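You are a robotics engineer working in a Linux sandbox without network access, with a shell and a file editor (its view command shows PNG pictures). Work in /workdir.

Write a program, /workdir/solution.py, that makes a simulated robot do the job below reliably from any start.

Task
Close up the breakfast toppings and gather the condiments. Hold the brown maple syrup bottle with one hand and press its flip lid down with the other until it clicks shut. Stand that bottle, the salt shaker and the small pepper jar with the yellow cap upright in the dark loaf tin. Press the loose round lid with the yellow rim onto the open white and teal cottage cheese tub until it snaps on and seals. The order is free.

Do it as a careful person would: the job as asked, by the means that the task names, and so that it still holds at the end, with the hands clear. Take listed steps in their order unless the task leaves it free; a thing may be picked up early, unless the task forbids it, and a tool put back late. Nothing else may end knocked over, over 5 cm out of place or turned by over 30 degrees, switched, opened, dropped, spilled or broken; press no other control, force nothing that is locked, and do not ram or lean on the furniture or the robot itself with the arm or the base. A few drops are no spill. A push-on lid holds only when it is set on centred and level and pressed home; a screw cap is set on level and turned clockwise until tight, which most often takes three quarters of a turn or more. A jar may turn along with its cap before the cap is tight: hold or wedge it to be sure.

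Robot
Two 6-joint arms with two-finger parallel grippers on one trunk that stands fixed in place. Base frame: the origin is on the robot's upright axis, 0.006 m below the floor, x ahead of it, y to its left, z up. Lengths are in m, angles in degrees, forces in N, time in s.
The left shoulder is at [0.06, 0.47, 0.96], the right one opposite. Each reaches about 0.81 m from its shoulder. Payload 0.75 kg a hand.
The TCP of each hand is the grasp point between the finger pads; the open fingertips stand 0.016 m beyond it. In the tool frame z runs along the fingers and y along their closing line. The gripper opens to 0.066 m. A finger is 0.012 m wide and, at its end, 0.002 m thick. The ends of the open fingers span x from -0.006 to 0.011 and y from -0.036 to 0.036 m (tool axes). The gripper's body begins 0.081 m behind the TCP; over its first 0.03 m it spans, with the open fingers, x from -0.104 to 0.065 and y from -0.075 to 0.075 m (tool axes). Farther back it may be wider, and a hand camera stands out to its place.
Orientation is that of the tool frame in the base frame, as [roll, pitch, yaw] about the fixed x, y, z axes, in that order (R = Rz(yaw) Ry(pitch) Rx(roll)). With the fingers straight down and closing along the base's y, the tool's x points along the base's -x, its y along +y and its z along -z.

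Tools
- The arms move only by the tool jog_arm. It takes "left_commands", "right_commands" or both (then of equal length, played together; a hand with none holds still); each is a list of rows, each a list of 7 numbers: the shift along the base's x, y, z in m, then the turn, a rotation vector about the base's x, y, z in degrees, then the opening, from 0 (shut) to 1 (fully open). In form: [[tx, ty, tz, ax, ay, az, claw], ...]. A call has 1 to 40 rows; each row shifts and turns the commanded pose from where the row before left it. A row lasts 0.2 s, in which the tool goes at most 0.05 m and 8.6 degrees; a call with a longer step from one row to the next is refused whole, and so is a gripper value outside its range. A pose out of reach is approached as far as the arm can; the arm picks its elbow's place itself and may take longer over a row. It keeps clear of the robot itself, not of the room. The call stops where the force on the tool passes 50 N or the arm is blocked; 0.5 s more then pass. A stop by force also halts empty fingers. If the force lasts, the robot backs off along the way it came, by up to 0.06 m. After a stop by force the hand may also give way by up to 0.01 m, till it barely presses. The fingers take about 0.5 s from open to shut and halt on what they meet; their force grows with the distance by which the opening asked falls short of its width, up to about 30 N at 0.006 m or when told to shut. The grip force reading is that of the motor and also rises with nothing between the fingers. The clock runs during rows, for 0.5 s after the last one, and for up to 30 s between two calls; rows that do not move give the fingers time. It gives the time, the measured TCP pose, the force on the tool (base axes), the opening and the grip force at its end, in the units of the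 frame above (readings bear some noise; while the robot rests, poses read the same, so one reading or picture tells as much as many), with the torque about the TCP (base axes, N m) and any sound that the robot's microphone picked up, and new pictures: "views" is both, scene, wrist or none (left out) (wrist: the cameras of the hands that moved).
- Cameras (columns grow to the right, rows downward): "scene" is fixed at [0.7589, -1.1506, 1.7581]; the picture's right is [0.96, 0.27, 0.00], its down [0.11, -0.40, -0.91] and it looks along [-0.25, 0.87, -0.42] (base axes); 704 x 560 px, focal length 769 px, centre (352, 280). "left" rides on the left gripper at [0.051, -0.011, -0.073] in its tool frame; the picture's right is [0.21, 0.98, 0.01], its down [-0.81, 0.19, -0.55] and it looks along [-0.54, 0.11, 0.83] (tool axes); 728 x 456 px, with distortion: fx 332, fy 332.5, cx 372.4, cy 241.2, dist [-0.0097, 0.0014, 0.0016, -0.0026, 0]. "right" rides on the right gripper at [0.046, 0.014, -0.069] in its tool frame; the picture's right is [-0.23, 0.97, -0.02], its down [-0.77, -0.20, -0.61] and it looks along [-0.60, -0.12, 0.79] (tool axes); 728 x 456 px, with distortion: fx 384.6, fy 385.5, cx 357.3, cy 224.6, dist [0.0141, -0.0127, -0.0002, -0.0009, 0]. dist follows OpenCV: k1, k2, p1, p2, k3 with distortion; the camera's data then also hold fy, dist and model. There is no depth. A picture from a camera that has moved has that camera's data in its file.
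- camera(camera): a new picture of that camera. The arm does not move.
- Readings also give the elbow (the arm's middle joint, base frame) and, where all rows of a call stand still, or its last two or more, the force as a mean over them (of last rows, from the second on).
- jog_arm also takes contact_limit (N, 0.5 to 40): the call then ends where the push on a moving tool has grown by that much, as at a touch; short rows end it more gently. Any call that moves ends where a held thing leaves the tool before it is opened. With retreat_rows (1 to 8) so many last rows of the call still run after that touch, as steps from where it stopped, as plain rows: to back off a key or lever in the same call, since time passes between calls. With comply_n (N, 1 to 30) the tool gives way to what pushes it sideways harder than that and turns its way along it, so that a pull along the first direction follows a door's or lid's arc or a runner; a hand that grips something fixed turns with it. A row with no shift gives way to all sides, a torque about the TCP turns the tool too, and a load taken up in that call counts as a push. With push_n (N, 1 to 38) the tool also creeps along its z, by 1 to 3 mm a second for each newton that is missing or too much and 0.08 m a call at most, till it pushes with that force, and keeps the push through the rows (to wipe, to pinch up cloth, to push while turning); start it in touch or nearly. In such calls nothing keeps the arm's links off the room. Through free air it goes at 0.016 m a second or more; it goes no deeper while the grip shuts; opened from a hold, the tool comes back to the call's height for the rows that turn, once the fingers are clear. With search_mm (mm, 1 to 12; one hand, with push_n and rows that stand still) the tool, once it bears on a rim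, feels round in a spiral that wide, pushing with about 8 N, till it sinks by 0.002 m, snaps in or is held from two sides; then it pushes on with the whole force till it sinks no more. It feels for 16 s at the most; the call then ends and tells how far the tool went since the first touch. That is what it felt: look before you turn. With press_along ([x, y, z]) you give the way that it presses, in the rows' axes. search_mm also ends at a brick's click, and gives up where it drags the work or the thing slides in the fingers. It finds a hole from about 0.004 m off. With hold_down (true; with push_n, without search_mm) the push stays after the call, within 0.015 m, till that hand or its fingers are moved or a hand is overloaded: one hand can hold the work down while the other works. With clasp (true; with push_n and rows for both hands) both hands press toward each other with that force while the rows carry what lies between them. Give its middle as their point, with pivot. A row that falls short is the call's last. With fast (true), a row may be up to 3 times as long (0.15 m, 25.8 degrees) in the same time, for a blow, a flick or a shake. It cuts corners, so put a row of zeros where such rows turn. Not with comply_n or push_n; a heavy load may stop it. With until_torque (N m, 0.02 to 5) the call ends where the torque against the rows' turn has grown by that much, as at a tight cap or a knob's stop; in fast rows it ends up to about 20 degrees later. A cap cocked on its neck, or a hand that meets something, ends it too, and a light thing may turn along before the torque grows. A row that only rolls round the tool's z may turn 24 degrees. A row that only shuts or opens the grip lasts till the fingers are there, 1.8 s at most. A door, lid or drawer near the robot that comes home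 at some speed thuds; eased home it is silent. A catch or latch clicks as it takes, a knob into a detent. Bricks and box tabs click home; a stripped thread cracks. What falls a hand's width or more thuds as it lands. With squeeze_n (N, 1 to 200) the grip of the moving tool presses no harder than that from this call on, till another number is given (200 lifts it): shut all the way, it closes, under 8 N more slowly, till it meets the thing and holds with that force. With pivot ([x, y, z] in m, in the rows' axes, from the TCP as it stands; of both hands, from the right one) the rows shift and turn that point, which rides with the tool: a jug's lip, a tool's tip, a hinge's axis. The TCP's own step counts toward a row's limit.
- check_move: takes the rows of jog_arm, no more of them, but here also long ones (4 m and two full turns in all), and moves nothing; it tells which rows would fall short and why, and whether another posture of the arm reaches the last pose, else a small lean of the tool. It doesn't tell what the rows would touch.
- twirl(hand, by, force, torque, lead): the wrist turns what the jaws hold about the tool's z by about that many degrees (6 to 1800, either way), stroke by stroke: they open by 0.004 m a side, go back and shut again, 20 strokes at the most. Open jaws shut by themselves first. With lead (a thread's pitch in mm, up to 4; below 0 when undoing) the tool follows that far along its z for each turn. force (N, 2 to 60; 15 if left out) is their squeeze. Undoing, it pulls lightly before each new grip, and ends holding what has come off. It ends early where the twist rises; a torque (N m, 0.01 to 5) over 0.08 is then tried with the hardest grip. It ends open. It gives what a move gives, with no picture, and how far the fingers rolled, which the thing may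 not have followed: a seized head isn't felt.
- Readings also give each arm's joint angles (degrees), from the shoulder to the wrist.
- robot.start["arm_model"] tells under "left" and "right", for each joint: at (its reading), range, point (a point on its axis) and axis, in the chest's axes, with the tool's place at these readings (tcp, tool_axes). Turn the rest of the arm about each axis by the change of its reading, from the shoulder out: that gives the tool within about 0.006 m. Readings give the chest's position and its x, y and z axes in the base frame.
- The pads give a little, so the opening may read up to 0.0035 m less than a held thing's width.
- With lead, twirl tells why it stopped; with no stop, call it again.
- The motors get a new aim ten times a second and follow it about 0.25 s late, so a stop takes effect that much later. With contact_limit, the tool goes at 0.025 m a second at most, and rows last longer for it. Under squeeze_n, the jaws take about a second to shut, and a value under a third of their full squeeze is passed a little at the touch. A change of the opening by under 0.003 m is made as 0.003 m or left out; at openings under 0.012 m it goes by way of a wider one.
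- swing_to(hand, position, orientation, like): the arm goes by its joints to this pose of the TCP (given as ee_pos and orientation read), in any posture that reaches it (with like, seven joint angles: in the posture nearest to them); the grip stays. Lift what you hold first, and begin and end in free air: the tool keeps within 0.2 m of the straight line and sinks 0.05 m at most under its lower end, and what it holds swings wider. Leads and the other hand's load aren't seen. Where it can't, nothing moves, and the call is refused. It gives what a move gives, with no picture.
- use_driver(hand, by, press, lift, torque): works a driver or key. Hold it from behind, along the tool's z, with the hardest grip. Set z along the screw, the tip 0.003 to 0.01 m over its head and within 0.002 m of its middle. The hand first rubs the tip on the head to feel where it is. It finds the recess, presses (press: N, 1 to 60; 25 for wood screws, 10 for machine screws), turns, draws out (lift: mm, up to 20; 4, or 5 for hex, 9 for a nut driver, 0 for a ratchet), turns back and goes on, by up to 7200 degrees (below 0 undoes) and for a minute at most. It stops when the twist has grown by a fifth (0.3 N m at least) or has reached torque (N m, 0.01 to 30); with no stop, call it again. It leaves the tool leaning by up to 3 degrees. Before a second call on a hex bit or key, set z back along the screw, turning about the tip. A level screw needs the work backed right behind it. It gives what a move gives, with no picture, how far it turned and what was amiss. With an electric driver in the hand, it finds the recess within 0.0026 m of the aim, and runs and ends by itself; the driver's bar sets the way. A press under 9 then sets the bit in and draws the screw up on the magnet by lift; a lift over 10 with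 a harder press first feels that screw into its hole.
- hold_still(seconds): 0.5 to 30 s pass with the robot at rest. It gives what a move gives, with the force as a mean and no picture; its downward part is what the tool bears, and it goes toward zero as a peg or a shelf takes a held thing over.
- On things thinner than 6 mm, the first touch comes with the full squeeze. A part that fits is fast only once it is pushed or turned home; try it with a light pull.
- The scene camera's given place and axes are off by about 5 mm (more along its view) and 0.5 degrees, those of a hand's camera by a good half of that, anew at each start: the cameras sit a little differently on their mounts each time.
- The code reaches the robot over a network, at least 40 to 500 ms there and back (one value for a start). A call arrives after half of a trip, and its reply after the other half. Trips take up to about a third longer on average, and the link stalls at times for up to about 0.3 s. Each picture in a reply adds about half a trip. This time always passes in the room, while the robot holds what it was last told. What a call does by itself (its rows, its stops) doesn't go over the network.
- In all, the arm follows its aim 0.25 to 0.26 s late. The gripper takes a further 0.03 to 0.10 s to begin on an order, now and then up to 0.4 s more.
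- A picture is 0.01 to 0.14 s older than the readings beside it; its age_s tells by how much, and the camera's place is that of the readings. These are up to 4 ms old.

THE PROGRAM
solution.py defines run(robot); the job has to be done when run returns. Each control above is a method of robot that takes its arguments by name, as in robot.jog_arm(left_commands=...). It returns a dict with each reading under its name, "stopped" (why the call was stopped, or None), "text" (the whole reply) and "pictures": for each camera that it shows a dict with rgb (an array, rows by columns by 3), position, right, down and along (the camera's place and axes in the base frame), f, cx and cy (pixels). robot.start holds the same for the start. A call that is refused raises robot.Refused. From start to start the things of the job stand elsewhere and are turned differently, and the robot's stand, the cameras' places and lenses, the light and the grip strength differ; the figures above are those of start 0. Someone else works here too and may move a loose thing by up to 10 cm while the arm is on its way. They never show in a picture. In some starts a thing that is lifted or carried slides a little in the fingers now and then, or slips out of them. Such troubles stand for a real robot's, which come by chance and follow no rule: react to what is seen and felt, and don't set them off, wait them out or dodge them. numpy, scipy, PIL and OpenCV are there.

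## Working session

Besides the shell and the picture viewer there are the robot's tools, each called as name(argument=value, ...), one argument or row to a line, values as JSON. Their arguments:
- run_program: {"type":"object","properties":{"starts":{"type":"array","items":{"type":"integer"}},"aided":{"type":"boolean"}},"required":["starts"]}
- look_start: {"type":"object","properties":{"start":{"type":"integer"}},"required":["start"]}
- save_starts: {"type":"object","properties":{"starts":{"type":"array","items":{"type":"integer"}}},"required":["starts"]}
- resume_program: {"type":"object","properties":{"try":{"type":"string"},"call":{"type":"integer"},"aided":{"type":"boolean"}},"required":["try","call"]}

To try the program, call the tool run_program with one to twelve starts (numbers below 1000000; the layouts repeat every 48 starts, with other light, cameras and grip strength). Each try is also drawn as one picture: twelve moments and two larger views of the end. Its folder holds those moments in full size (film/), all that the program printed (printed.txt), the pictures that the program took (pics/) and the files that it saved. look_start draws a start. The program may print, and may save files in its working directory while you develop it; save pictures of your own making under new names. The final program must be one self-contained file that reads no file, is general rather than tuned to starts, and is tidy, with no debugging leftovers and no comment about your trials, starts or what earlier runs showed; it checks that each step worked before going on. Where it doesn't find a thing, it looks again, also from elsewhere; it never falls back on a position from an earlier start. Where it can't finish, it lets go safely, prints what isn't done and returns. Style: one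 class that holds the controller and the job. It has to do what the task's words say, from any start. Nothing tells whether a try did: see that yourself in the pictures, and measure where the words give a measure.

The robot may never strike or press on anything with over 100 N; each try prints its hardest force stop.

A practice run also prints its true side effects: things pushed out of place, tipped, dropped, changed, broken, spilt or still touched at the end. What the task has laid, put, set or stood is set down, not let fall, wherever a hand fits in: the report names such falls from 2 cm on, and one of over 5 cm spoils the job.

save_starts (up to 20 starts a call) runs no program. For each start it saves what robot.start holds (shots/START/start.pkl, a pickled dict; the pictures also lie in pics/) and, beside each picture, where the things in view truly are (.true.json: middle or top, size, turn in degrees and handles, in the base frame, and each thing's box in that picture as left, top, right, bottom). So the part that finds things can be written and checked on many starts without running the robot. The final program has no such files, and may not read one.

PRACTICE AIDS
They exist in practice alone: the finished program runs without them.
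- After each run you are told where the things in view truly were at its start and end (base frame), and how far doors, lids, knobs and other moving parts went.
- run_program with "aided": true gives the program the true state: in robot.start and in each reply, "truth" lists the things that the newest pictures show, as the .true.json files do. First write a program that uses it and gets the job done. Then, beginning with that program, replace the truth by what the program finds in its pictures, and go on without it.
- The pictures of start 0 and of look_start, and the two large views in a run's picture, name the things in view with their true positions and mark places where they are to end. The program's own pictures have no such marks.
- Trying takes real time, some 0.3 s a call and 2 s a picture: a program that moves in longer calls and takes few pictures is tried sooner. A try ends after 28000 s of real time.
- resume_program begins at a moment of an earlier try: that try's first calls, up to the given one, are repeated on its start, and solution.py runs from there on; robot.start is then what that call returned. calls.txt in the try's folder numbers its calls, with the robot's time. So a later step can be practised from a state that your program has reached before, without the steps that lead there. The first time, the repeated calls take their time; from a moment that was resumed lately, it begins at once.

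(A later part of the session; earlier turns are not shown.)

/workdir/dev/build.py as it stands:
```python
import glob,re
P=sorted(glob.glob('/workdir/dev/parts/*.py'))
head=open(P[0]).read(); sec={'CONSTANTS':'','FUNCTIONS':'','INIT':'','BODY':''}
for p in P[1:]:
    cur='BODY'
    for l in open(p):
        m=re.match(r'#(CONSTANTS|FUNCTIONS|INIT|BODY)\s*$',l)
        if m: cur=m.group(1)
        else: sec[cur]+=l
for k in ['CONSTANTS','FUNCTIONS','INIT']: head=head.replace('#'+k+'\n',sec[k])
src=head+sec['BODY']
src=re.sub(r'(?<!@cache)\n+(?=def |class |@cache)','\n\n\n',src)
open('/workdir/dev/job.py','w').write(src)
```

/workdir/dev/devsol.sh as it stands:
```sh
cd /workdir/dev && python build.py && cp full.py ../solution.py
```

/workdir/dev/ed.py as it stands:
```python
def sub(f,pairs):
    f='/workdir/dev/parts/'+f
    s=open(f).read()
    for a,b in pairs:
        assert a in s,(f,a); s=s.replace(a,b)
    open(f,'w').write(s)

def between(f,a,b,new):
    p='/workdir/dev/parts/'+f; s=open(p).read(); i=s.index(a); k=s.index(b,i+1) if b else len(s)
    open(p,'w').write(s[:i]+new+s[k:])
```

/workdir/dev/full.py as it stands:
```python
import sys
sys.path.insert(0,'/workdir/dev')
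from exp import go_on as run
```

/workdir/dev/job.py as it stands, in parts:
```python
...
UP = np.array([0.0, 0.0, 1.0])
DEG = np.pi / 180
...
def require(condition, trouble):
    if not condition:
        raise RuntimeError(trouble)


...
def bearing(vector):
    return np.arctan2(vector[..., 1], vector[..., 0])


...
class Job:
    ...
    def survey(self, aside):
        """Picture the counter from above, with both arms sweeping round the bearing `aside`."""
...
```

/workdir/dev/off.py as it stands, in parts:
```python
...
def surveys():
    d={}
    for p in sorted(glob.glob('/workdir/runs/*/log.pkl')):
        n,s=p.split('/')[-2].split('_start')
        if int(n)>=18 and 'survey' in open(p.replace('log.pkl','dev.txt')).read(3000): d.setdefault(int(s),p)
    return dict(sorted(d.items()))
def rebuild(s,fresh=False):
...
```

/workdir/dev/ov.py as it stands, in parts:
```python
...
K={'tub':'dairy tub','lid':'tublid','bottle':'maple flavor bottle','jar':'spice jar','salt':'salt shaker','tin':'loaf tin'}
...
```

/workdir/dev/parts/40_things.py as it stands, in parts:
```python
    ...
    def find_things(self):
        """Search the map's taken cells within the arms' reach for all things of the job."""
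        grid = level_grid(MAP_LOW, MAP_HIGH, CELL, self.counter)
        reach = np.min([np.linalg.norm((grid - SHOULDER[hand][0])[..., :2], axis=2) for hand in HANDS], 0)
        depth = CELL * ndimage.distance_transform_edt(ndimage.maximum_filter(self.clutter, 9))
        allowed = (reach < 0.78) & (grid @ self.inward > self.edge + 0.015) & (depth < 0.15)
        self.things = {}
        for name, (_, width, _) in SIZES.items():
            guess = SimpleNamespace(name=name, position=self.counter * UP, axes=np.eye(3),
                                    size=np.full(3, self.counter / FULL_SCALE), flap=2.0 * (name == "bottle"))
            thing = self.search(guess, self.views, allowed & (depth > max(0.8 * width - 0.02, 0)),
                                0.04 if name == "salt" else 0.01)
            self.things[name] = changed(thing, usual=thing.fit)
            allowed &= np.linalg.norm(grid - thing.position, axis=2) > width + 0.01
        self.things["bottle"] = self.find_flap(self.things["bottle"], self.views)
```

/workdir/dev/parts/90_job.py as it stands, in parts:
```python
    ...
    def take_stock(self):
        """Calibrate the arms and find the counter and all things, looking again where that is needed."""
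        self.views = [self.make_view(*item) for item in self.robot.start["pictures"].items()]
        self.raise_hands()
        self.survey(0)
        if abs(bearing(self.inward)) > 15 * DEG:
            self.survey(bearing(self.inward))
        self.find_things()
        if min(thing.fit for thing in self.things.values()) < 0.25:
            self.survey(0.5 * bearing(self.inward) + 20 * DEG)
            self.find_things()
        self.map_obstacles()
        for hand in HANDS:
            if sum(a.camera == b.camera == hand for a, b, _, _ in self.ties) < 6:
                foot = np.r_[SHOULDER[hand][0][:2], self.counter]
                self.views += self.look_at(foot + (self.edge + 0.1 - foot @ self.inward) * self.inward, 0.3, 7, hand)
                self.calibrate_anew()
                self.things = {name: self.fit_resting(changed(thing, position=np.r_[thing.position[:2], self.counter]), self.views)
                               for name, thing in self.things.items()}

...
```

View /workdir/runs/036_start102/film.png

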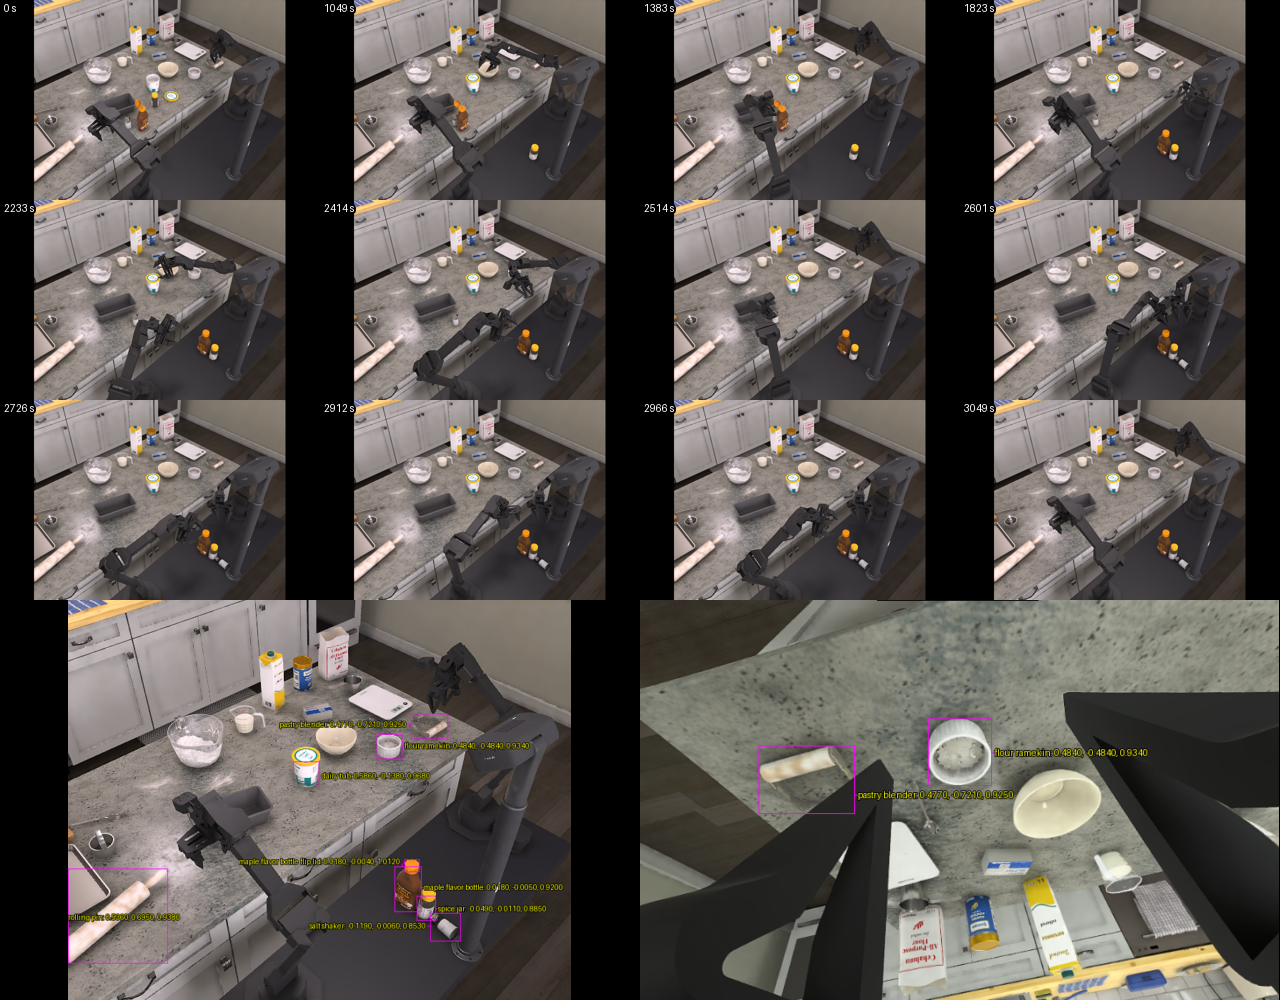

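```bash
cd /workdir/dev && cat off.py ov.py mont.py; ls ../runs/036_start102; ls ../runs/036_start102/pics | head -8; head -16 ../runs/036_start102/calls.txt | cut -c1-200
```

```text
"offline: rebuild a job from the survey of a recorded run"
import glob,os,pickle,time,sys
from job import *
from kin import named
from mont import mont
np.set_printoptions(precision=4,suppress=True,linewidth=200)
def surveys():
    d={}
    for p in sorted(glob.glob('/workdir/runs/*/log.pkl')):
        n,s=p.split('/')[-2].split('_start')
        if int(n)>=18 and 'survey' in open(p.replace('log.pkl','dev.txt')).read(3000): d.setdefault(int(s),p)
    return dict(sorted(d.items()))
def rebuild(s,fresh=False):
    p=surveys()[s] if isinstance(s,int) else f'/workdir/runs/{s}/log.pkl'
    L=pickle.load(open(p,'rb')); j=Job(SimpleNamespace(start=L[0])); T={}
    for r in L[:22]:
        j.reading=r; T.update(named(r.get('truth') or []))
        j.views+=[j.make_view(*item) for item in r.get("pictures",{}).items()]
    c=p.replace('log.pkl','cal.npy')
    if fresh or not os.path.exists(c): j.calibrate_anew(); np.save(c,j.errors)
    else:
        j.errors=np.load(c)
        for v in j.views: v.position,v.axes=j.camera_pose(v,j.errors)
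        j.shoulder={h:j.true_shoulder(h,j.errors) for h in HANDS}
    for v in j.views: v.free=j.free_range(v)
    c=p.replace("log.pkl","map.pkl")
    if fresh or not os.path.exists(c): j.map_counter(); pickle.dump((j.grey,j.clutter,j.inward,j.edge),open(c,"wb"))
    j.grey,j.clutter,j.inward,j.edge=pickle.load(open(c,"rb"))
    return j,T
if __name__=='__main__':
    for s in [int(a) for a in sys.argv[1:]] or surveys():
        t=time.time(); j,T=rebuild(s,True)
        n={c:sum(c in(a.camera,b.camera) for a,b,*_ in j.ties) for c in UNKNOWNS}
        print(s,'dz %.1f'%((j.counter-T['dairy tub']['foot_top_z'][0])*1e3),n,(j.errors[:6]/DEG).round(1),(j.errors[20:26]/DEG).round(1),'%.0fs'%(time.time()-t),flush=True)
def found(s,fresh=False):
    j,T=rebuild(s); c=surveys()[s].replace('log.pkl','things.pkl')
    if fresh or not os.path.exists(c): j.find_things(); pickle.dump(j.things,open(c,'wb'))
    j.things=pickle.load(open(c,'rb')); return j,T
from off import *
K={'tub':'dairy tub','lid':'tublid','bottle':'maple flavor bottle','jar':'spice jar','salt':'salt shaker','tin':'loaf tin'}
def true_thing(j,T,n):
    t=T[K[n]]; return SimpleNamespace(name=n,position=np.r_[t['centre'][:2],j.counter],axes=rot_z(t['yaw']*DEG),size=np.full(3,j.counter/.928))
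def overlay(th,v,W=260,extra=()):
    P=project(v,th.position+mesh(th)[0].reshape(-1,3)*th.size@th.axes.T); lo=P.min(0); hi=P.max(0); w=min((hi-lo).max()*1.25,800); lo=(lo+hi)/2-w/2
    im=cv2.warpAffine(v.rgb,np.array([[w/W,0,lo[0]],[0,w/W,lo[1]]]),(W,W),flags=cv2.WARP_INVERSE_MAP|cv2.INTER_CUBIC)
    for t in (th,*extra):
        e=outline(t,v.position)[0]
        for p in (project(v,t.position+e*t.size@t.axes.T)-lo)*W/w: cv2.circle(im,(int(p[0]*16),int(p[1]*16)),12,(255,0,0),-1,cv2.LINE_AA,4)
    return im
def seen(th,v):
    return (sample(v.free,project(v,th.position+mesh(th)[0]*th.size@th.axes.T)/4)>8).mean()
if __name__=='__main__':
  ims=[]
  J=[rebuild(s) for s in (3,13,37)]
  for n in K:
    for j,T in J:
        t0=time.time(); t=true_thing(j,T,n); th=j.refine(t,j.views,(.004,.004,0),(0,0,.05*(n in('tin','bottle'))),(.02,.02),[.003]*3+[.0015]*3+[.001]*4)
        print(n,((th.position-t.position)*1e3).round(1),round(bearing(th.axes[:,0]@t.axes)/DEG,1),th.size/t.size,np.array(T[K[n]]['size'])/t.size,round(th.fit,2),round(th.sight,1),round(time.time()-t0,1))
        V=sorted([v for v in j.views if seen(th,v)>.85 and v.camera!='scene'],key=lambda v:-np.hypot(*unit(th.position-v.position)[:2])/np.linalg.norm(th.position-v.position))
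        ims+=[overlay(th,v,300) for v in V[:1]]
  mont(ims,6)
import sys,pickle,cv2,numpy as np
def mont(ims,cols,out='/tmp/m.png',scale=1.):
    ims=[cv2.resize(i,None,fx=scale,fy=scale,interpolation=cv2.INTER_AREA if scale<1 else cv2.INTER_CUBIC) for i in ims]
    ims=[np.dstack([i]*3) if i.ndim==2 else i for i in ims]
    H=max(i.shape[0] for i in ims); W=max(i.shape[1] for i in ims)
    rows=(len(ims)+cols-1)//cols; M=np.zeros((rows*H,cols*W,3),np.uint8)
    for k,i in enumerate(ims): M[k//cols*H:k//cols*H+i.shape[0],k%cols*W:k%cols*W+i.shape[1]]=i
    cv2.imwrite(out,M[:,:,::-1])
if __name__=='__main__':
    L=pickle.load(open(f'/workdir/runs/{sys.argv[1]}/log.pkl','rb')); cams=sys.argv[2].split(','); a,b=int(sys.argv[3]),int(sys.argv[4])
    ims=[]
    for i,r in enumerate(L):
        for c in cams:
            if a<=i<=b and c in r.get('pictures',{}):
                im=np.ascontiguousarray(r['pictures'][c]['rgb']).copy(); cv2.putText(im,f'{i}{c[0]}',(5,30),0,1,(255,0,0),2); ims.append(im)
    mont(ims,int(sys.argv[5]),scale=float(sys.argv[6]))
calls.txt
film
film.png
pics
printed.txt
solution.py
000_left.json
000_left.png
000_right.json
000_right.png
000_scene.json
000_scene.png
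003_left.json
003_left.png
1 1.3 s jog_arm
2 4.0 s jog_arm
3 5.0 s jog_arm
4 7.8 s jog_arm
5 8.8 s jog_arm
6 12.1 s jog_arm
7 13.1 s jog_arm
8 15.6 s jog_arm
9 16.7 s jog_arm
10 22.4 s jog_arm
11 23.4 s jog_arm
12 28.8 s jog_arm
13 29.8 s jog_arm
14 35.6 s jog_arm
15 36.6 s jog_arm
16 39.4 s jog_arm
```

```bash
cd /workdir/dev && export OMP_NUM_THREADS=1 OPENBLAS_NUM_THREADS=1 && cat > ft.py <<'E'
from ov import *
for s in [int(a) for a in sys.argv[1:]] or surveys():
    j,T=rebuild(s); t0=time.time(); j.find_things()
    print(s,'%.0fs'%(time.time()-t0),' | '.join(f"{n} {t.fit:.2f} {np.linalg.norm((t.position-T[K[n]]['centre'])[:2])*1e3:.0f} dz{(t.position[2]-j.counter)*1e3:.0f}" for n,t in j.things.items() if K[n] in T),flush=True)
E
python ft.py 6
python - <<'E'
from ed import *
sub('40_things.py',[("position=self.counter * UP, axes=np.eye(3),","position=self.counter * UP + (self.edge + 0.01) * self.inward, axes=np.eye(3),")])
E
python build.py; python ft.py 6 13 & python ft.py 33 37; wait
```

```text
6 23s tin 0.14 631 dz0 | bottle 0.63 2 dz-5 | tub 0.58 5 dz-5 | lid 0.70 5 dz-5 | jar 0.64 4 dz-5 | salt 0.44 2 dz-5
6 23s tin 0.65 3 dz0 | bottle 0.67 2 dz0 | tub 0.61 4 dz0 | lid 0.78 4 dz0 | jar 0.65 4 dz0 | salt 0.48 2 dz0
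33 25s tin 0.63 1 dz0 | bottle 0.54 1 dz-0 | tub 0.51 1 dz-0 | lid 0.79 1 dz0 | jar 0.61 1 dz0 | salt 0.39 2 dz0
13 32s tin 0.70 1 dz0 | bottle 0.63 2 dz-0 | tub 0.74 1 dz0 | lid 0.77 1 dz0 | jar 0.64 2 dz0 | salt 0.46 2 dz0
37 32s tin 0.69 4 dz0 | bottle 0.64 3 dz0 | tub 0.57 6 dz0 | lid 0.79 5 dz0 | jar 0.66 3 dz-0 | salt 0.48 6 dz0
```

```bash
cd /workdir/dev && python - <<'E'
from ed import *
sub('90_job.py',[("""        if min(thing.fit for thing in self.things.values()) < 0.25:
            self.survey(0.5 * bearing(self.inward) + 20 * DEG)
            self.find_things()
""","""        for turn in (20, -20):
            if min(map(fit_of, self.things.values())) < 0.3:
                self.survey(0.5 * bearing(self.inward) + turn * DEG)
                self.find_things()
        for name, thing in self.things.items():
            require(thing.fit > 0.25, f"the {name} is not to be seen")
""")])
E
sh devsol.sh
```

```text
(no output)
```

run_program(
  starts=[102,1,2,4,5,7],
  aided=true,
)

```text
start 102: the program ran to its end; ended at 1046 s after 377 calls; force stops 0; side effects: yoghurt/cap on the floor; picture: runs/037_start102/film.png
truly, at the start (base frame, m): maple flavor bottle middle [0.372, 0.163, 0.998], turned -84.0 degrees; maple flavor bottle flip lid middle [0.404, 0.167, 1.103], turned to 115.8 degrees (shut 0.0, open 150.0); spice jar middle [0.461, -0.031, 0.963], turned 51.0 degrees; salt shaker middle [0.446, 0.223, 0.953], turned -54.0 degrees; dairy tub middle [0.586, -0.138, 0.968], turned -178.0 degrees; flour ramekin middle [0.484, -0.484, 0.934], turned -72.0 degrees; pastry blender middle [0.477, -0.721, 0.925], turned -92.0 degrees; rolling pin middle [0.536, 0.695, 0.938], turned -81.0 degrees; lid middle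 [0.444, -0.179, 0.915], turned -93.0 degrees; cereal bowl middle [0.637, -0.35, 0.945], turned -95.0 degrees; teaspoon middle [0.604, -0.587, 0.917], turned -5.0 degrees
truly, at the end (base frame, m): maple flavor bottle middle [0.618, 0.265, 1.002], turned 172.0 degrees; maple flavor bottle flip lid middle [0.618, 0.265, 1.094], turned to -0.0 degrees (shut 0.0, open 150.0); loaf tin top [0.602, 0.196, 0.914], turned -108.0 degrees; spice jar middle [0.609, 0.207, 0.967], turned 23.0 degrees; salt shaker middle [0.585, 0.14, 0.958], turned -1.0 degrees; dairy tub middle [0.586, -0.138, 0.968], turned -178.0 degrees; flour ramekin middle [0.484, -0.484, 0.934], turned -72.0 degrees; pastry blender middle [0.477, -0.721, 0.925], turned -92.0 degrees
truly, parts that move: maple flavor bottle flip lid turns from 0 (shut) to 150 (open) degrees: 115.8 at the start, -0 to 115.9 on the way, -0 at the end; island middle drawer slides from 0 (shut) to 420 (open) mm: 0 at the start, 0 to 0 on the way, 0 at the end; island right drawer slides from 0 (shut) to 420 (open) mm: 0 at the start, 0 to 0 on the way, 0 at the end
Trouble: a move fell short: stopped in row 1 (right hand): the held thing left the tool; the commanded pose is now the measured one
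Trouble: the lid is not to be seen
Trouble: the lid is not to be seen
Trouble: the lid is not to be seen
Trouble: the lid is not to be seen
Trouble: the lid is not where it was
Trouble: the lid is not to be seen
Trouble: the lid is not to be seen
Trouble: the lid is not to be seen
Trouble: the lid is not to be seen
Trouble: the lid is not where it was
Trouble: the lid is not to be seen
Trouble: the lid is not to be seen
Trouble: the lid is not to be seen
Not done: stand the salt shaker in the tin; stand the pepper jar in the tin; shut the syrup bottle and stand it in the tin; seal the tub with its lid

start 1: the program ran to its end; ended at 702 s after 287 calls; force stops 0; side effects: none; picture: runs/037_start1/film.png
truly, at the start (base frame, m): maple flavor bottle middle [0.359, 0.012, 0.975], turned -98.0 degrees; maple flavor bottle flip lid middle [0.395, 0.007, 1.073], turned to 137.3 degrees (shut 0.0, open 150.0); spice jar middle [0.48, 0.266, 0.94], turned -63.0 degrees; salt shaker middle [0.287, -0.074, 0.937], turned 20.0 degrees; dairy tub middle [0.484, -0.208, 0.945], turned -16.0 degrees; flour ramekin middle [0.411, -0.506, 0.913], turned -67.0 degrees; rolling pin middle [0.37, 0.603, 0.918], turned -58.0 degrees; lid middle [0.48, 0.266, 0.986], turned -63.0 degrees; lid middle [0.35, -0.267, 0.894], turned -95.0 degrees; pastry blender middle [0.428, -0.773, 0.902], turned -91.0 degrees
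truly, at the end (base frame, m): maple flavor bottle middle [0.493, 0.06, 0.979], turned -160.0 degrees; maple flavor bottle flip lid middle [0.493, 0.061, 1.069], turned to -0.0 degrees (shut 0.0, open 150.0); loaf tin top [0.543, 0.039, 0.893], turned 158.0 degrees; spice jar middle [0.548, 0.027, 0.945], turned -147.0 degrees; salt shaker middle [0.606, 0.012, 0.941], turned 17.0 degrees; dairy tub middle [0.485, -0.208, 0.945], turned -16.0 degrees; rolling pin middle [0.37, 0.603, 0.918], turned -58.0 degrees; flour ramekin middle [0.411, -0.506, 0.913], turned -67.0 degrees; lid middle [0.485, -0.208, 1.001], turned -127.0 degrees
truly, parts that move: maple flavor bottle flip lid turns from 0 (shut) to 150 (open) degrees: 137.3 at the start, -0 to 137.4 on the way, -0 at the end; island middle drawer slides from 0 (shut) to 413 (open) mm: 0 at the start, 0 to 0 on the way, 0 at the end; island left drawer slides from 0 (shut) to 413 (open) mm: 0 at the start, 0 to 0 on the way, 0 at the end; island right drawer slides from 0 (shut) to 413 (open) mm: 0 at the start, 0 to 0 on the way, 0 at the end
All done.

start 2: the program ran to its end; ended at 1124 s after 413 calls; force stops 0; side effects: none; picture: runs/037_start2/film.png
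truly, at the start (base frame, m): maple flavor bottle middle [0.302, 0.664, 0.997], turned -77.0 degrees; maple flavor bottle flip lid middle [0.338, 0.673, 1.099], turned to 134.7 degrees (shut 0.0, open 150.0); spice jar middle [0.385, 0.449, 0.961], turned 141.0 degrees; salt shaker middle [0.392, 0.724, 0.954], turned 101.0 degrees; dairy tub middle [0.598, 0.345, 0.966], turned -144.0 degrees; lid middle [0.385, 0.449, 1.009], turned 141.0 degrees; pastry blender middle [0.502, -0.299, 0.923], turned -86.0 degrees; lid middle [0.427, 0.214, 0.913], turned -58.0 degrees; kitchen scale tare button middle [0.663, -0.339, 0.929], slid to -0.0 (shut 0.0, open 0.002)
truly, at the end (base frame, m): 
truly, parts that move: maple flavor bottle flip lid turns from 0 (shut) to 150 (open) degrees: 134.7 at the start, -0 to 135.5 on the way, -0 at the end; kitchen scale tare button slides from 0 (shut) to 2 (open) mm: -0 at the start, -0 to -0 on the way, -0 at the end; island middle drawer slides from 0 (shut) to 426 (open) mm: 0 at the start, 0 to 0 on the way, 0 at the end; island right drawer slides from 0 (shut) to 426 (open) mm: 0 at the start, 0 to 0 on the way, 0 at the end; island left drawer slides from 0 (shut) to 426 (open) mm: -0 at the start, -0 to -0 on the way, -0 at the end
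Trouble: the lid is not on the tub
Trouble: the lid is not to be seen
Trouble: the lid is not to be seen
Trouble: the lid is not to be seen
Trouble: the lid is not to be seen
Trouble: the lid is not on the tub
Trouble: the lid is not to be seen
Trouble: the lid is not to be seen
Trouble: the lid is not to be seen
Trouble: the lid is not to be seen
Trouble: the lid is not on the tub
Trouble: the lid is not to be seen
Trouble: the lid is not to be seen
Trouble: the lid is not to be seen
Not done: stand the salt shaker in the tin; stand the pepper jar in the tin; shut the syrup bottle and stand it in the tin; seal the tub with its lid

start 4: the program ran to its end; ended at 800 s after 297 calls; force stops 0; side effects: none; picture: runs/037_start4/film.png
truly, at the start (base frame, m): maple flavor bottle middle [0.407, 0.043, 1.005], turned 30.0 degrees; maple flavor bottle flip lid middle [0.391, 0.07, 1.112], turned to 110.7 degrees (shut 0.0, open 150.0); spice jar middle [0.357, 0.117, 0.97], turned -13.0 degrees; salt shaker middle [0.419, -0.112, 0.963], turned -108.0 degrees; dairy tub middle [0.61, -0.107, 0.975], turned 84.0 degrees; rolling pin middle [0.347, 0.548, 0.947], turned -56.0 degrees; lid middle [0.438, -0.28, 0.922], turned -92.0 degrees; lid middle [0.357, 0.117, 1.017], turned -13.0 degrees; flour ramekin middle [0.537, -0.681, 0.942], turned -44.0 degrees; biscuit ring middle [0.66, 0.437, 0.957], turned -2.0 degrees; loaf tin middle [0.587, 0.233, 0.954], turned -1.0 degrees; cereal bowl middle [0.653, -0.319, 0.955], turned -57.0 degrees
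truly, at the end (base frame, m): maple flavor bottle middle [0.525, 0.235, 1.009], turned 60.0 degrees; maple flavor bottle flip lid middle [0.525, 0.235, 1.102], turned to -0.0 degrees (shut 0.0, open 150.0); loaf tin top [0.587, 0.233, 0.922], turned -1.0 degrees; spice jar middle [0.589, 0.23, 0.974], turned 5.0 degrees; salt shaker middle [0.659, 0.231, 0.967], turned -70.0 degrees; dairy tub middle [0.605, -0.109, 0.975], turned 82.0 degrees; rolling pin middle [0.347, 0.548, 0.947], turned -56.0 degrees; lid middle [0.589, 0.23, 1.021], turned 5.0 degrees
truly, parts that move: maple flavor bottle flip lid turns from 0 (shut) to 150 (open) degrees: 110.7 at the start, -0 to 110.7 on the way, -0 at the end; island middle drawer slides from 0 (shut) to 423 (open) mm: 0 at the start, 0 to 0 on the way, 0 at the end
Trouble: the lid is out of reach
Trouble: the lid is out of reach
Trouble: the lid is out of reach
Trouble: the lid is out of reach
Trouble: the lid is out of reach
Trouble: the lid is out of reach
Trouble: the lid is out of reach
Trouble: the lid is out of reach
Trouble: the lid is out of reach
Trouble: the lid is out of reach
Trouble: the lid is out of reach
Trouble: the lid is out of reach
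Not done: stand the salt shaker in the tin; stand the pepper jar in the tin; shut the syrup bottle and stand it in the tin; seal the tub with its lid

start 5: the program ran to its end; ended at 846 s after 317 calls; force stops 0; side effects: biscuit ring tipped; biscuit ring was pushed out of place; picture: runs/037_start5/film.png
truly, at the start (base frame, m): maple flavor bottle middle [0.312, 0.079, 0.912], turned 171.0 degrees; maple flavor bottle flip lid middle [0.307, 0.045, 1.003], turned to 139.9 degrees (shut 0.0, open 150.0); loaf tin top [0.568, 0.179, 0.836], turned 94.0 degrees; spice jar middle [0.319, 0.307, 0.88], turned 70.0 degrees; salt shaker middle [0.336, -0.002, 0.878], turned 131.0 degrees; dairy tub middle [0.507, -0.123, 0.885], turned 15.0 degrees; lid middle [0.319, 0.307, 0.923], turned 70.0 degrees; lid middle [0.32, -0.161, 0.837], turned -98.0 degrees; loaf tin middle [0.568, 0.179, 0.866], turned 94.0 degrees; cereal bowl middle [0.572, -0.246, 0.867], turned -52.0 degrees
truly, at the end (base frame, m): maple flavor bottle middle [0.563, 0.191, 0.916], turned 154.0 degrees; maple flavor bottle flip lid middle [0.563, 0.191, 1.0], turned to -0.0 degrees (shut 0.0, open 150.0); loaf tin top [0.568, 0.179, 0.836], turned 94.0 degrees; spice jar middle [0.57, 0.128, 0.884], turned 8.0 degrees; salt shaker middle [0.336, -0.002, 0.878], turned 131.0 degrees; dairy tub middle [0.506, -0.123, 0.885], turned 16.0 degrees; flour ramekin middle [0.345, -0.442, 0.854], turned -138.0 degrees; rolling pin middle [0.367, 0.584, 0.857], turned -98.0 degrees
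truly, parts that move: maple flavor bottle flip lid turns from 0 (shut) to 150 (open) degrees: 139.9 at the start, -0 to 139.9 on the way, -0 at the end; island left drawer slides from 0 (shut) to 384 (open) mm: 0 at the start, 0 to 0 on the way, 0 at the end; island middle drawer slides from 0 (shut) to 384 (open) mm: 0 at the start, 0 to 0 on the way, 0 at the end
Trouble: the fingers missed the salt
Trouble: the salt cannot be stood up
Trouble: the salt cannot be stood up
Trouble: the salt cannot be stood up
Trouble: something was moved
Trouble: something was moved
Trouble: the salt cannot be stood up
Trouble: the salt cannot be stood up
Trouble: the salt cannot be stood up
Trouble: the salt cannot be stood up
Trouble: the salt cannot be stood up
Trouble: the salt cannot be stood up
Trouble: the salt cannot be stood up
Trouble: the salt cannot be stood up
Not done: stand the salt shaker in the tin; stand the pepper jar in the tin; shut the syrup bottle and stand it in the tin; seal the tub with its lid

start 7: the program ran to its end; ended at 486 s after 208 calls; force stops 0; side effects: none; picture: runs/037_start7/film.png
truly, at the start (base frame, m): maple flavor bottle middle [0.278, 0.165, 0.989], turned -56.0 degrees; maple flavor bottle flip lid middle [0.302, 0.181, 1.097], turned to 104.6 degrees (shut 0.0, open 150.0); loaf tin top [0.523, 0.111, 0.905], turned 136.0 degrees; spice jar middle [0.269, 0.357, 0.954], turned -137.0 degrees; salt shaker middle [0.324, -0.058, 0.947], turned 174.0 degrees; dairy tub middle [0.474, -0.113, 0.959], turned -156.0 degrees; lid middle [0.269, 0.357, 1.001], turned -137.0 degrees; flour ramekin middle [0.375, -0.633, 0.925], turned -137.0 degrees; rolling pin middle [0.364, 0.665, 0.931], turned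 -89.0 degrees; lid middle [0.355, -0.217, 0.906], turned -141.0 degrees; teaspoon middle [0.576, -0.515, 0.908], turned 20.0 degrees; pastry blender middle [0.421, -0.793, 0.914], turned -89.0 degrees; cereal bowl middle [0.64, -0.315, 0.94], turned -126.0 degrees
truly, at the end (base frame, m): maple flavor bottle middle [0.485, 0.151, 0.993], turned -84.0 degrees; maple flavor bottle flip lid middle [0.485, 0.151, 1.086], turned to -0.0 degrees (shut 0.0, open 150.0); loaf tin top [0.523, 0.111, 0.905], turned 136.0 degrees; spice jar middle [0.533, 0.104, 0.958], turned -59.0 degrees; salt shaker middle [0.565, 0.053, 0.951], turned 131.0 degrees; dairy tub middle [0.469, -0.113, 0.959], turned -154.0 degrees; rolling pin middle [0.364, 0.665, 0.931], turned -89.0 degrees; flour ramekin middle [0.375, -0.633, 0.925], turned -137.0 degrees
truly, parts that move: maple flavor bottle flip lid turns from 0 (shut) to 150 (open) degrees: 104.6 at the start, -0 to 104.6 on the way, -0 at the end; island middle drawer slides from 0 (shut) to 423 (open) mm: 0 at the start, 0 to 0 on the way, 0 at the end; island left drawer slides from 0 (shut) to 423 (open) mm: -0 at the start, -0 to -0 on the way, -0 at the end; island right drawer slides from 0 (shut) to 423 (open) mm: 0 at the start, 0 to 0 on the way, 0 at the end
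All done.
```

```bash
cd /workdir/dev; echo == 102; awk '/PINCHPLAN/{n++} n>=2' ../runs/037_start102/dev.txt | cut -c1-170 | head -62
```

```text
== 102
PINCHPLAN 0.1 right [ 0.3345 -0.1813  0.9086] [ -2.45  45.   -90.  ]
  #157 420.9 lay_lid/hover/go r25 [0.2501, -0.18, 0.9542] F[-1.5, 2.8, 7.0] w0.0658 0.0  
  #158 421.9 confirm/confirm/take_pictures r1 [0.2501, -0.1803, 0.9538] F[-1.4, 2.2, 7.3] w0.0658 0.1  
CONFIRM lid [ 0.3351 -0.1805  0.9086] yaw0 tilt0.0 fit0.80/0.80 s3.0 shift [0.6 0.8 0. ]
  #159 424.6 lay_lid/take_steps/line r6 [0.2739, -0.1869, 0.934] F[-2.2, -2.3, 4.8] w0.0437 0.0  
  #160 426.0 take_steps/line/settle r3 [0.2741, -0.188, 0.9342] F[1.6, -2.1, 3.5] w0.0437 0.0  
  #161 427.4 take_steps/line/settle r3 [0.2723, -0.1893, 0.9347] F[1.3, -2.0, 2.9] w0.0437 0.0  
  #162 429.5 lay_lid/take_steps/line r6 [0.296, -0.1875, 0.9176] F[-1.0, 1.7, 5.2] w0.0437 0.1  
  #163 430.9 take_steps/line/settle r3 [0.2939, -0.1887, 0.9142] F[-1.2, 0.2, 4.8] w0.0437 0.0  
  #164 431.9 lay_lid/take_steps/line r1 [0.2952, -0.1887, 0.9124] F[-2.1, 3.3, 8.0] w0.0299 0.8  
      TRUE tublid [0.336, -0.176, 0.915] by [2. 0. 0.] tilt 0 yaw -92.0 
  #165 434.0 lay_lid/take_steps/line r2 [0.2943, -0.1895, 0.9281] F[-1.1, 0.2, -0.8] w0.0209 25.9 stopped in row 2 (right hand): the held thing left the tool; the command
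      TRUE tublid [0.338, -0.177, 0.924] by [ 2. -1.  9.] tilt 10 yaw -92.0 
  #166 435.2 lay_lid/take_steps/line r1 [0.2945, -0.1891, 0.9284] F[-0.2, 6.4, 2.1] w0.0207 24.9 stopped in row 1 (right hand): the held thing left the tool; the commande
TROUBLE RuntimeError('a move fell short: stopped in row 1 (right hand): the held thing left the tool; the commanded pose is now the measured one')
STEP let_go ['right']
  #167 437.0 attempt/let_go/line r5 [0.2605, -0.1865, 0.9603] F[1.8, -0.3, -9.6] w0.023 0.1  
      TRUE tublid [0.307, -0.176, 0.939] by [-32.   1.  14.] tilt 28 yaw -92.0 
STEP let_go ['left']
STATE at call 167 cpu 67
STEP locate ['lid']
  #168 441.6 locate/look_at/go r18 [0.2681, -0.2067, 1.0501] F[-8.7, -8.6, -7.6] w0.0658 0.0  ['heard: thud']
  #169 442.6 locate/look_at/take_pictures r1 [0.2681, -0.2067, 1.0501] F[-9.0, -7.7, -7.8] w0.0658 0.1  
  #170 449.1 locate/look_at/go r26 [0.4067, -0.1934, 1.0611] F[-17.5, -5.7, -8.3] w0.0658 0.0  
  #171 450.1 locate/look_at/take_pictures r1 [0.4067, -0.1934, 1.0611] F[-17.7, -6.5, -6.5] w0.0658 0.1  
  #172 453.1 locate/look_at/go r9 [0.407, -0.2714, 1.0987] F[16.4, 2.5, 3.5] w0.0658 0.1  
  #173 454.1 locate/look_at/take_pictures r1 [0.407, -0.2714, 1.0987] F[15.9, 2.5, 4.8] w0.0658 0.0  
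  #174 459.6 locate/look_at/go r21 [0.2167, -0.188, 1.0946] F[5.7, 11.2, 8.5] w0.0658 0.0  
  #175 460.6 locate/look_at/take_pictures r1 [0.2167, -0.188, 1.0946] F[5.2, 12.0, 7.7] w0.0658 0.0  
  #176 464.7 locate/look_at/go r15 [0.3529, -0.115, 1.1155] F[-12.1, -12.4, -10.8] w0.0658 0.1  
  #177 465.7 locate/look_at/take_pictures r1 [0.3529, -0.115, 1.1155] F[-11.8, -11.2, -10.5] w0.0658 0.0  
  #178 469.8 locate/look_at/go r11 [0.1882, -0.0837, 1.1401] F[3.8, 18.4, 10.3] w0.0658 0.1  
  #179 470.9 locate/look_at/take_pictures r1 [0.1882, -0.0837, 1.1401] F[2.8, 18.2, 10.0] w0.0658 0.1  
  #180 475.4 locate/look_at/go r17 [0.2802, -0.3081, 1.1785] F[9.0, -0.9, 7.4] w0.0658 0.1  
  #181 476.4 locate/look_at/take_pictures r1 [0.2802, -0.3081, 1.1785] F[9.6, -0.4, 8.3] w0.0658 0.1  
  #182 479.4 locate/look_at/go r10 [0.426, -0.3184, 1.1685] F[-15.4, 1.7, -9.1] w0.0658 0.1  
  #183 480.4 locate/look_at/take_pictures r1 [0.426, -0.3184, 1.1685] F[-15.0, 2.4, -8.7] w0.0658 0.1  
TROUBLE RuntimeError('the lid is not to be seen')
STEP let_go ['left']
STEP let_go ['right']
STATE at call 183 cpu 71
STEP locate ['lid']
  #184 484.7 locate/look_at/go r10 [0.4003, -0.2247, 1.0526] F[3.6, -0.4, 6.0] w0.0658 0.0  
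  #185 485.7 locate/look_at/take_pictures r1 [0.4003, -0.2247, 1.0526] F[2.3, -1.2, 6.7] w0.0658 0.0  
  #186 490.5 locate/look_at/go r18 [0.2753, -0.124, 1.0414] F[-6.3, -12.6, -7.2] w0.0658 0.1  
  #187 491.5 locate/look_at/take_pictures r1 [0.2753, -0.124, 1.0414] F[-6.4, -11.8, -8.5] w0.0658 0.0  
  #188 494.0 locate/look_at/go r6 [0.2626, -0.1139, 1.102] F[-7.6, -14.9, -11.0] w0.0658 0.1  
  #189 495.1 locate/look_at/take_pictures r1 [0.2626, -0.1139, 1.102] F[-7.2, -15.5, -11.0] w0.0658 0.1  
  #190 499.5 locate/look_at/go r16 [0.4293, -0.2038, 1.1154] F[-18.8, -6.1, -10.6] w0.0658 0.1  
  #191 500.5 locate/look_at/take_pictures r1 [0.4293, -0.2038, 1.1154] F[-18.1, -5.7, -10.0] w0.0658 0.1  
  #192 505.4 locate/look_at/go r19 [0.292, -0.2765, 1.1056] F[12.7, 2.1, 5.8] w0.0658 0.1  
  #193 506.4 locate/look_at/take_pictures r1 [0.292, -0.2765, 1.1056] F[12.5, 2.0, 6.4] w0.0658 0.0  
  #194 510.1 locate/look_at/go r9 [0.2568, -0.3229, 1.1647] F[11.4, 1.9, 5.8] w0.0658 0.1  
  #195 511.1 locate/look_at/take_pictures r1 [0.2568, -0.3229, 1.1647] F[12.0, 2.6, 5.1] w0.0658 0.1  
  #196 515.5 locate/look_at/go r16 [0.1787, -0.131, 1.1578] F[-2.8, -11.7, -11.1] w0.0658 0.0  
  #197 516.5 locate/look_at/take_pictures r1 [0.1787, -0.131, 1.1578] F[-2.8, -12.6, -10.9] w0.0658 0.1  
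  #198 521.7 locate/look_at/go r21 [0.4301, -0.3487, 1.1421] F[1.5, -0.4, 6.6] w0.0658 0.0  
  #199 522.7 locate/look_at/take_pictures r1 [0.4301, -0.3487, 1.1421] F[1.7, -0.6, 5.3] w0.0658 0.0  
TROUBLE RuntimeError('the lid is not to be seen')
STEP let_go ['left']
STEP let_go ['right']
STATE at call 199 cpu 74
```

```bash
cd /workdir/dev && echo == 2; grep -v '^  #\|STATE' ../runs/037_start2/dev.txt | awk '/LOAD lid/{n++} n>=1'  | cut -c1-190 | head -42;  echo == 4; grep -v '^  #\|STATE' ../runs/037_start4/dev.txt | awk '/LOAD lid/{n++} n>=1'  | cut -c1-190 | head -22; echo == 5;  grep -v 'survey\|STATE\|look_at' ../runs/037_start5/dev.txt | cut -c1-170 | head -36
```

```text
== 2
LOAD lid SLID [ 3.9 11.1 30.8] [-0.8  2.1  0.6] fit 0.43 vs true [24.2 15.2 -3.5] 30 23
      TRUE tublid [0.596, 0.334, 1.104] by [-16. -19.  16.] tilt 22 yaw -38.0 
      TRUE tublid [0.589, 0.338, 1.071] by [ -7.   4. -33.] tilt 22 yaw -38.0 
      TRUE tublid [0.592, 0.336, 1.066] by [ 3. -2. -5.] tilt 22 yaw -39.0 
      TRUE tublid [0.579, 0.334, 1.044] by [-14.  -2. -22.] tilt 36 yaw -39.0 
      TRUE tublid [0.576, 0.332, 1.042] by [-2. -1. -2.] tilt 29 yaw -38.0 
      TRUE tublid [0.575, 0.332, 1.041] by [-1.  0. -1.] tilt 26 yaw -38.0 
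      TRUE tublid [0.574, 0.331, 1.04] by [-1. -1. -1.] tilt 24 yaw -37.0 
      TRUE tublid [0.573, 0.33, 1.038] by [-1. -1. -2.] tilt 19 yaw -37.0 
      TRUE tublid [0.573, 0.33, 1.037] by [ 0.  0. -1.] tilt 15 yaw -37.0 
      TRUE tublid [0.575, 0.331, 1.037] by [2. 1. 0.] tilt 16 yaw -36.0 
      TRUE tublid [0.573, 0.33, 1.035] by [-2. -1. -1.] tilt 12 yaw -36.0 
      TRUE tublid [0.574, 0.33, 1.037] by [1. 0. 2.] tilt 16 yaw -36.0 
      TRUE tublid [0.575, 0.331, 1.037] by [1. 0. 1.] tilt 17 yaw -36.0 
      TRUE tublid [0.576, 0.331, 1.036] by [ 1.  0. -1.] tilt 15 yaw -36.0 
      TRUE tublid [0.575, 0.33, 1.033] by [-1. -1. -3.] tilt 7 yaw -35.0 
STEP seal_tub []
TROUBLE RuntimeError('the lid is not on the tub')
STEP let_go ['right']
STEP let_go ['left']
STEP locate ['lid']
TROUBLE RuntimeError('the lid is not to be seen')
STEP let_go ['right']
STEP let_go ['left']
STEP locate ['lid']
TROUBLE RuntimeError('the lid is not to be seen')
STEP let_go ['right']
STEP let_go ['left']
STEP locate ['lid']
TROUBLE RuntimeError('the lid is not to be seen')
STEP let_go ['right']
STEP let_go ['left']
STEP review []
STEP locate ['lid']
TROUBLE RuntimeError('the lid is not to be seen')
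STEP let_go ['right']
STEP let_go ['left']
STEP locate ['salt']
LOCATED salt [0.6142 0.7736 0.9132] yaw54 tilt0.0 fit0.41/0.52 s2.0 shift [0.1 0.5 0. ]
STEP seal_tub []
TROUBLE RuntimeError('the lid is not on the tub')
STEP let_go ['right']
== 4
LOAD lid SLID [-3.3 -5.7  5.2] [  6.6 -13.8   2.5] fit 0.63 vs true [ 7.   1.6 -0.4] 24 23
      TRUE tublid [0.626, -0.107, 1.1] by [-1. -2.  6.] tilt 23 yaw -96.0 
      TRUE tublid [0.625, -0.111, 1.065] by [ -1.  -4. -35.] tilt 23 yaw -96.0 
      TRUE tublid [0.625, -0.109, 1.065] by [0. 2. 0.] tilt 23 yaw -96.0 
      TRUE tublid [0.62, -0.11, 1.051] by [ -5.  -1. -14.] tilt 28 yaw -97.0 
      TRUE tublid [0.618, -0.11, 1.051] by [-2.  0.  0.] tilt 27 yaw -97.0 
      TRUE tublid [0.615, -0.11, 1.045] by [-3.  0. -6.] tilt 18 yaw -97.0 
      TRUE tublid [0.615, -0.11, 1.043] by [ 0.  0. -2.] tilt 15 yaw -97.0 
      TRUE tublid [0.614, -0.109, 1.039] by [-1.  1. -4.] tilt 11 yaw -98.0 
      TRUE tublid [0.61, -0.108, 1.039] by [-5.  1. -1.] tilt 10 yaw -96.0 
      TRUE dairy tub [0.605, -0.109, 0.975] by [-4. -2.  0.] tilt 0 yaw 82.0 
      TRUE tublid [0.605, -0.109, 1.038] by [-5. -1. -2.] tilt 9 yaw -98.0 
      TRUE tublid [0.607, -0.11, 1.041] by [ 2. -1.  3.] tilt 12 yaw -97.0 
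      TRUE tublid [0.607, -0.11, 1.038] by [ 0.  0. -3.] tilt 9 yaw -97.0 
      TRUE tublid [0.607, -0.108, 1.035] by [ 0.  2. -3.] tilt 4 yaw -99.0 
STEP seal_tub []
INSPECT lid [ 0.6142 -0.1094  1.0298] yaw-0 tilt4.5 fit0.78/0.80 s3.0 tub [ 0.6167 -0.1078  0.9173] yaw0 tilt0.0 fit0.71/0.71 s10.0 rel [ -2.5  -1.5 112.6]
TROUBLE RuntimeError('the lid is out of reach')
STEP let_go ['right']
STEP let_go ['left']
STEP locate ['lid']
LOCATED lid [ 0.6139 -0.1091  1.0298] yaw-0 tilt4.5 fit0.76/0.80 s3.0 shift [-0.3  0.2  0. ]
== 5
STEP take_stock []
  #1 1.3 take_stock/take_stock/raise_hands l3 [0.2906, 0.2041, 1.1842] F[-10.6, 12.2, -16.7] w0.066 0.1 r3 [0.263, -0.1147, 1.1936] F[-1.8, -3.6, -13.1] w0.066 0.0  
counter 0.8317455257763682 edge 0.23865419297090884 [ 0.9992 -0.0393  0.    ] {'left': 41, 'right': 43}
FOUND tin [0.5681 0.1813 0.8317] yaw94 tilt0.0 fit0.69/0.69 s12.0 [0.8917 0.8917 0.8927] [0. 2.] 0
FOUND bottle [0.3122 0.0811 0.8317] yaw172 tilt0.0 fit0.64/0.64 s11.8 [0.8845 0.8845 0.8928] [0. 2.] 142
FOUND tub [ 0.5084 -0.122   0.8317] yaw0 tilt0.0 fit0.64/0.64 s12.4 [0.8909 0.8909 0.896 ] [1. 1.] 0
FOUND lid [ 0.321  -0.1594  0.8317] yaw0 tilt0.0 fit0.73/0.73 s9.1 [0.8879 0.8879 0.9001] [1. 2.] 0
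FOUND jar [0.3186 0.3083 0.8317] yaw0 tilt0.0 fit0.67/0.67 s10.7 [0.8949 0.8949 0.8903] [-0.  1.] 0
FOUND salt [0.7329 0.4654 0.8317] yaw0 tilt0.0 fit0.30/0.30 s7.0 [1.0674 1.0674 0.535 ] [397. 467.] 0
STEP carry ['salt']
PLAN salt 5.2 l h0.068 l30 r0 c2.9 q[ -4.  55.  42.  14.  56. -29.] -> l h0.068 l30 r0 c1.0 q[-38.  43.  65.  20.  49. -43.] [0.5808 0.1285 0.8362]
  #22 78.5 grasp/park/go r13 [0.2792, -0.4779, 1.232] F[-2.1, -0.2, -11.4] w0.066 0.0  
  #23 84.2 pick_up/grasp/go l25 [0.6947, 0.443, 0.9112] F[-27.0, 4.4, -2.4] w0.066 0.1  
  #24 85.0 confirm/confirm/take_pictures l1 [0.6952, 0.4428, 0.9108] F[-28.5, 3.3, -3.0] w0.066 0.0  
CONFIRM salt [0.7451 0.4634 0.8317] yaw0 tilt0.0 fit0.30/0.30 s7.0 shift [12.2 -2.   0. ]
  #25 86.7 pick_up/grasp/line l4 [0.7185, 0.4483, 0.9129] F[-33.6, 2.8, -4.0] w0.059 0.1  
  #26 87.9 grasp/line/settle l3 [0.7198, 0.4517, 0.9126] F[-1.9, -2.0, 3.0] w0.059 0.1  
  #27 89.9 pick_up/grasp/line l7 [0.7425, 0.4615, 0.8899] F[-29.3, 1.0, 6.1] w0.059 0.7  
      TRUE biscuit ring [0.757, 0.474, 0.872] by [14.  4.  0.] tilt 0 yaw -71.0 
  #28 91.1 grasp/line/settle l3 [0.7436, 0.4616, 0.8897] F[14.2, -2.9, 21.2] w0.059 0.0  
      TRUE biscuit ring [0.759, 0.474, 0.872] by [2. 0. 0.] tilt 0 yaw -71.0 
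  #29 92.3 grasp/line/settle l3 [0.7435, 0.4617, 0.8894] F[29.2, -3.4, 30.2] w0.0592 0.5  
  #30 93.5 grasp/line/settle l3 [0.7434, 0.4618, 0.8894] F[-24.5, 1.5, 25.4] w0.059 0.0  
  #31 95.1 pick_up/grasp/set_fingers l3 [0.7433, 0.4682, 0.8895] F[-6.9, 3.3, 27.6] w0.0 20.3  
      TRUE biscuit ring [0.769, 0.453, 0.872] by [ 10. -21.   0.] tilt 0 yaw -69.0 
TROUBLE RuntimeError('the fingers missed the salt')
STEP let_go ['left']
  #32 96.9 attempt/let_go/line l6 [0.6984, 0.4539, 0.8507] F[32.3, -1.4, -3.2] w0.0 20.2  
      TRUE biscuit ring [0.767, 0.463, 0.862] by [ -2.  10. -10.] tilt 90 yaw -174.0 
STEP let_go ['right']
STEP locate ['salt']
LOCATED salt [0.7331 0.5577 0.8697] yaw-93 tilt134.2 fit0.36/0.30 s4.0 shift [-12.   94.3  37.9]
STEP stand_up ['salt']
TROUBLE RuntimeError('the salt cannot be stood up')
STEP let_go ['left']
STEP let_go ['right']
```

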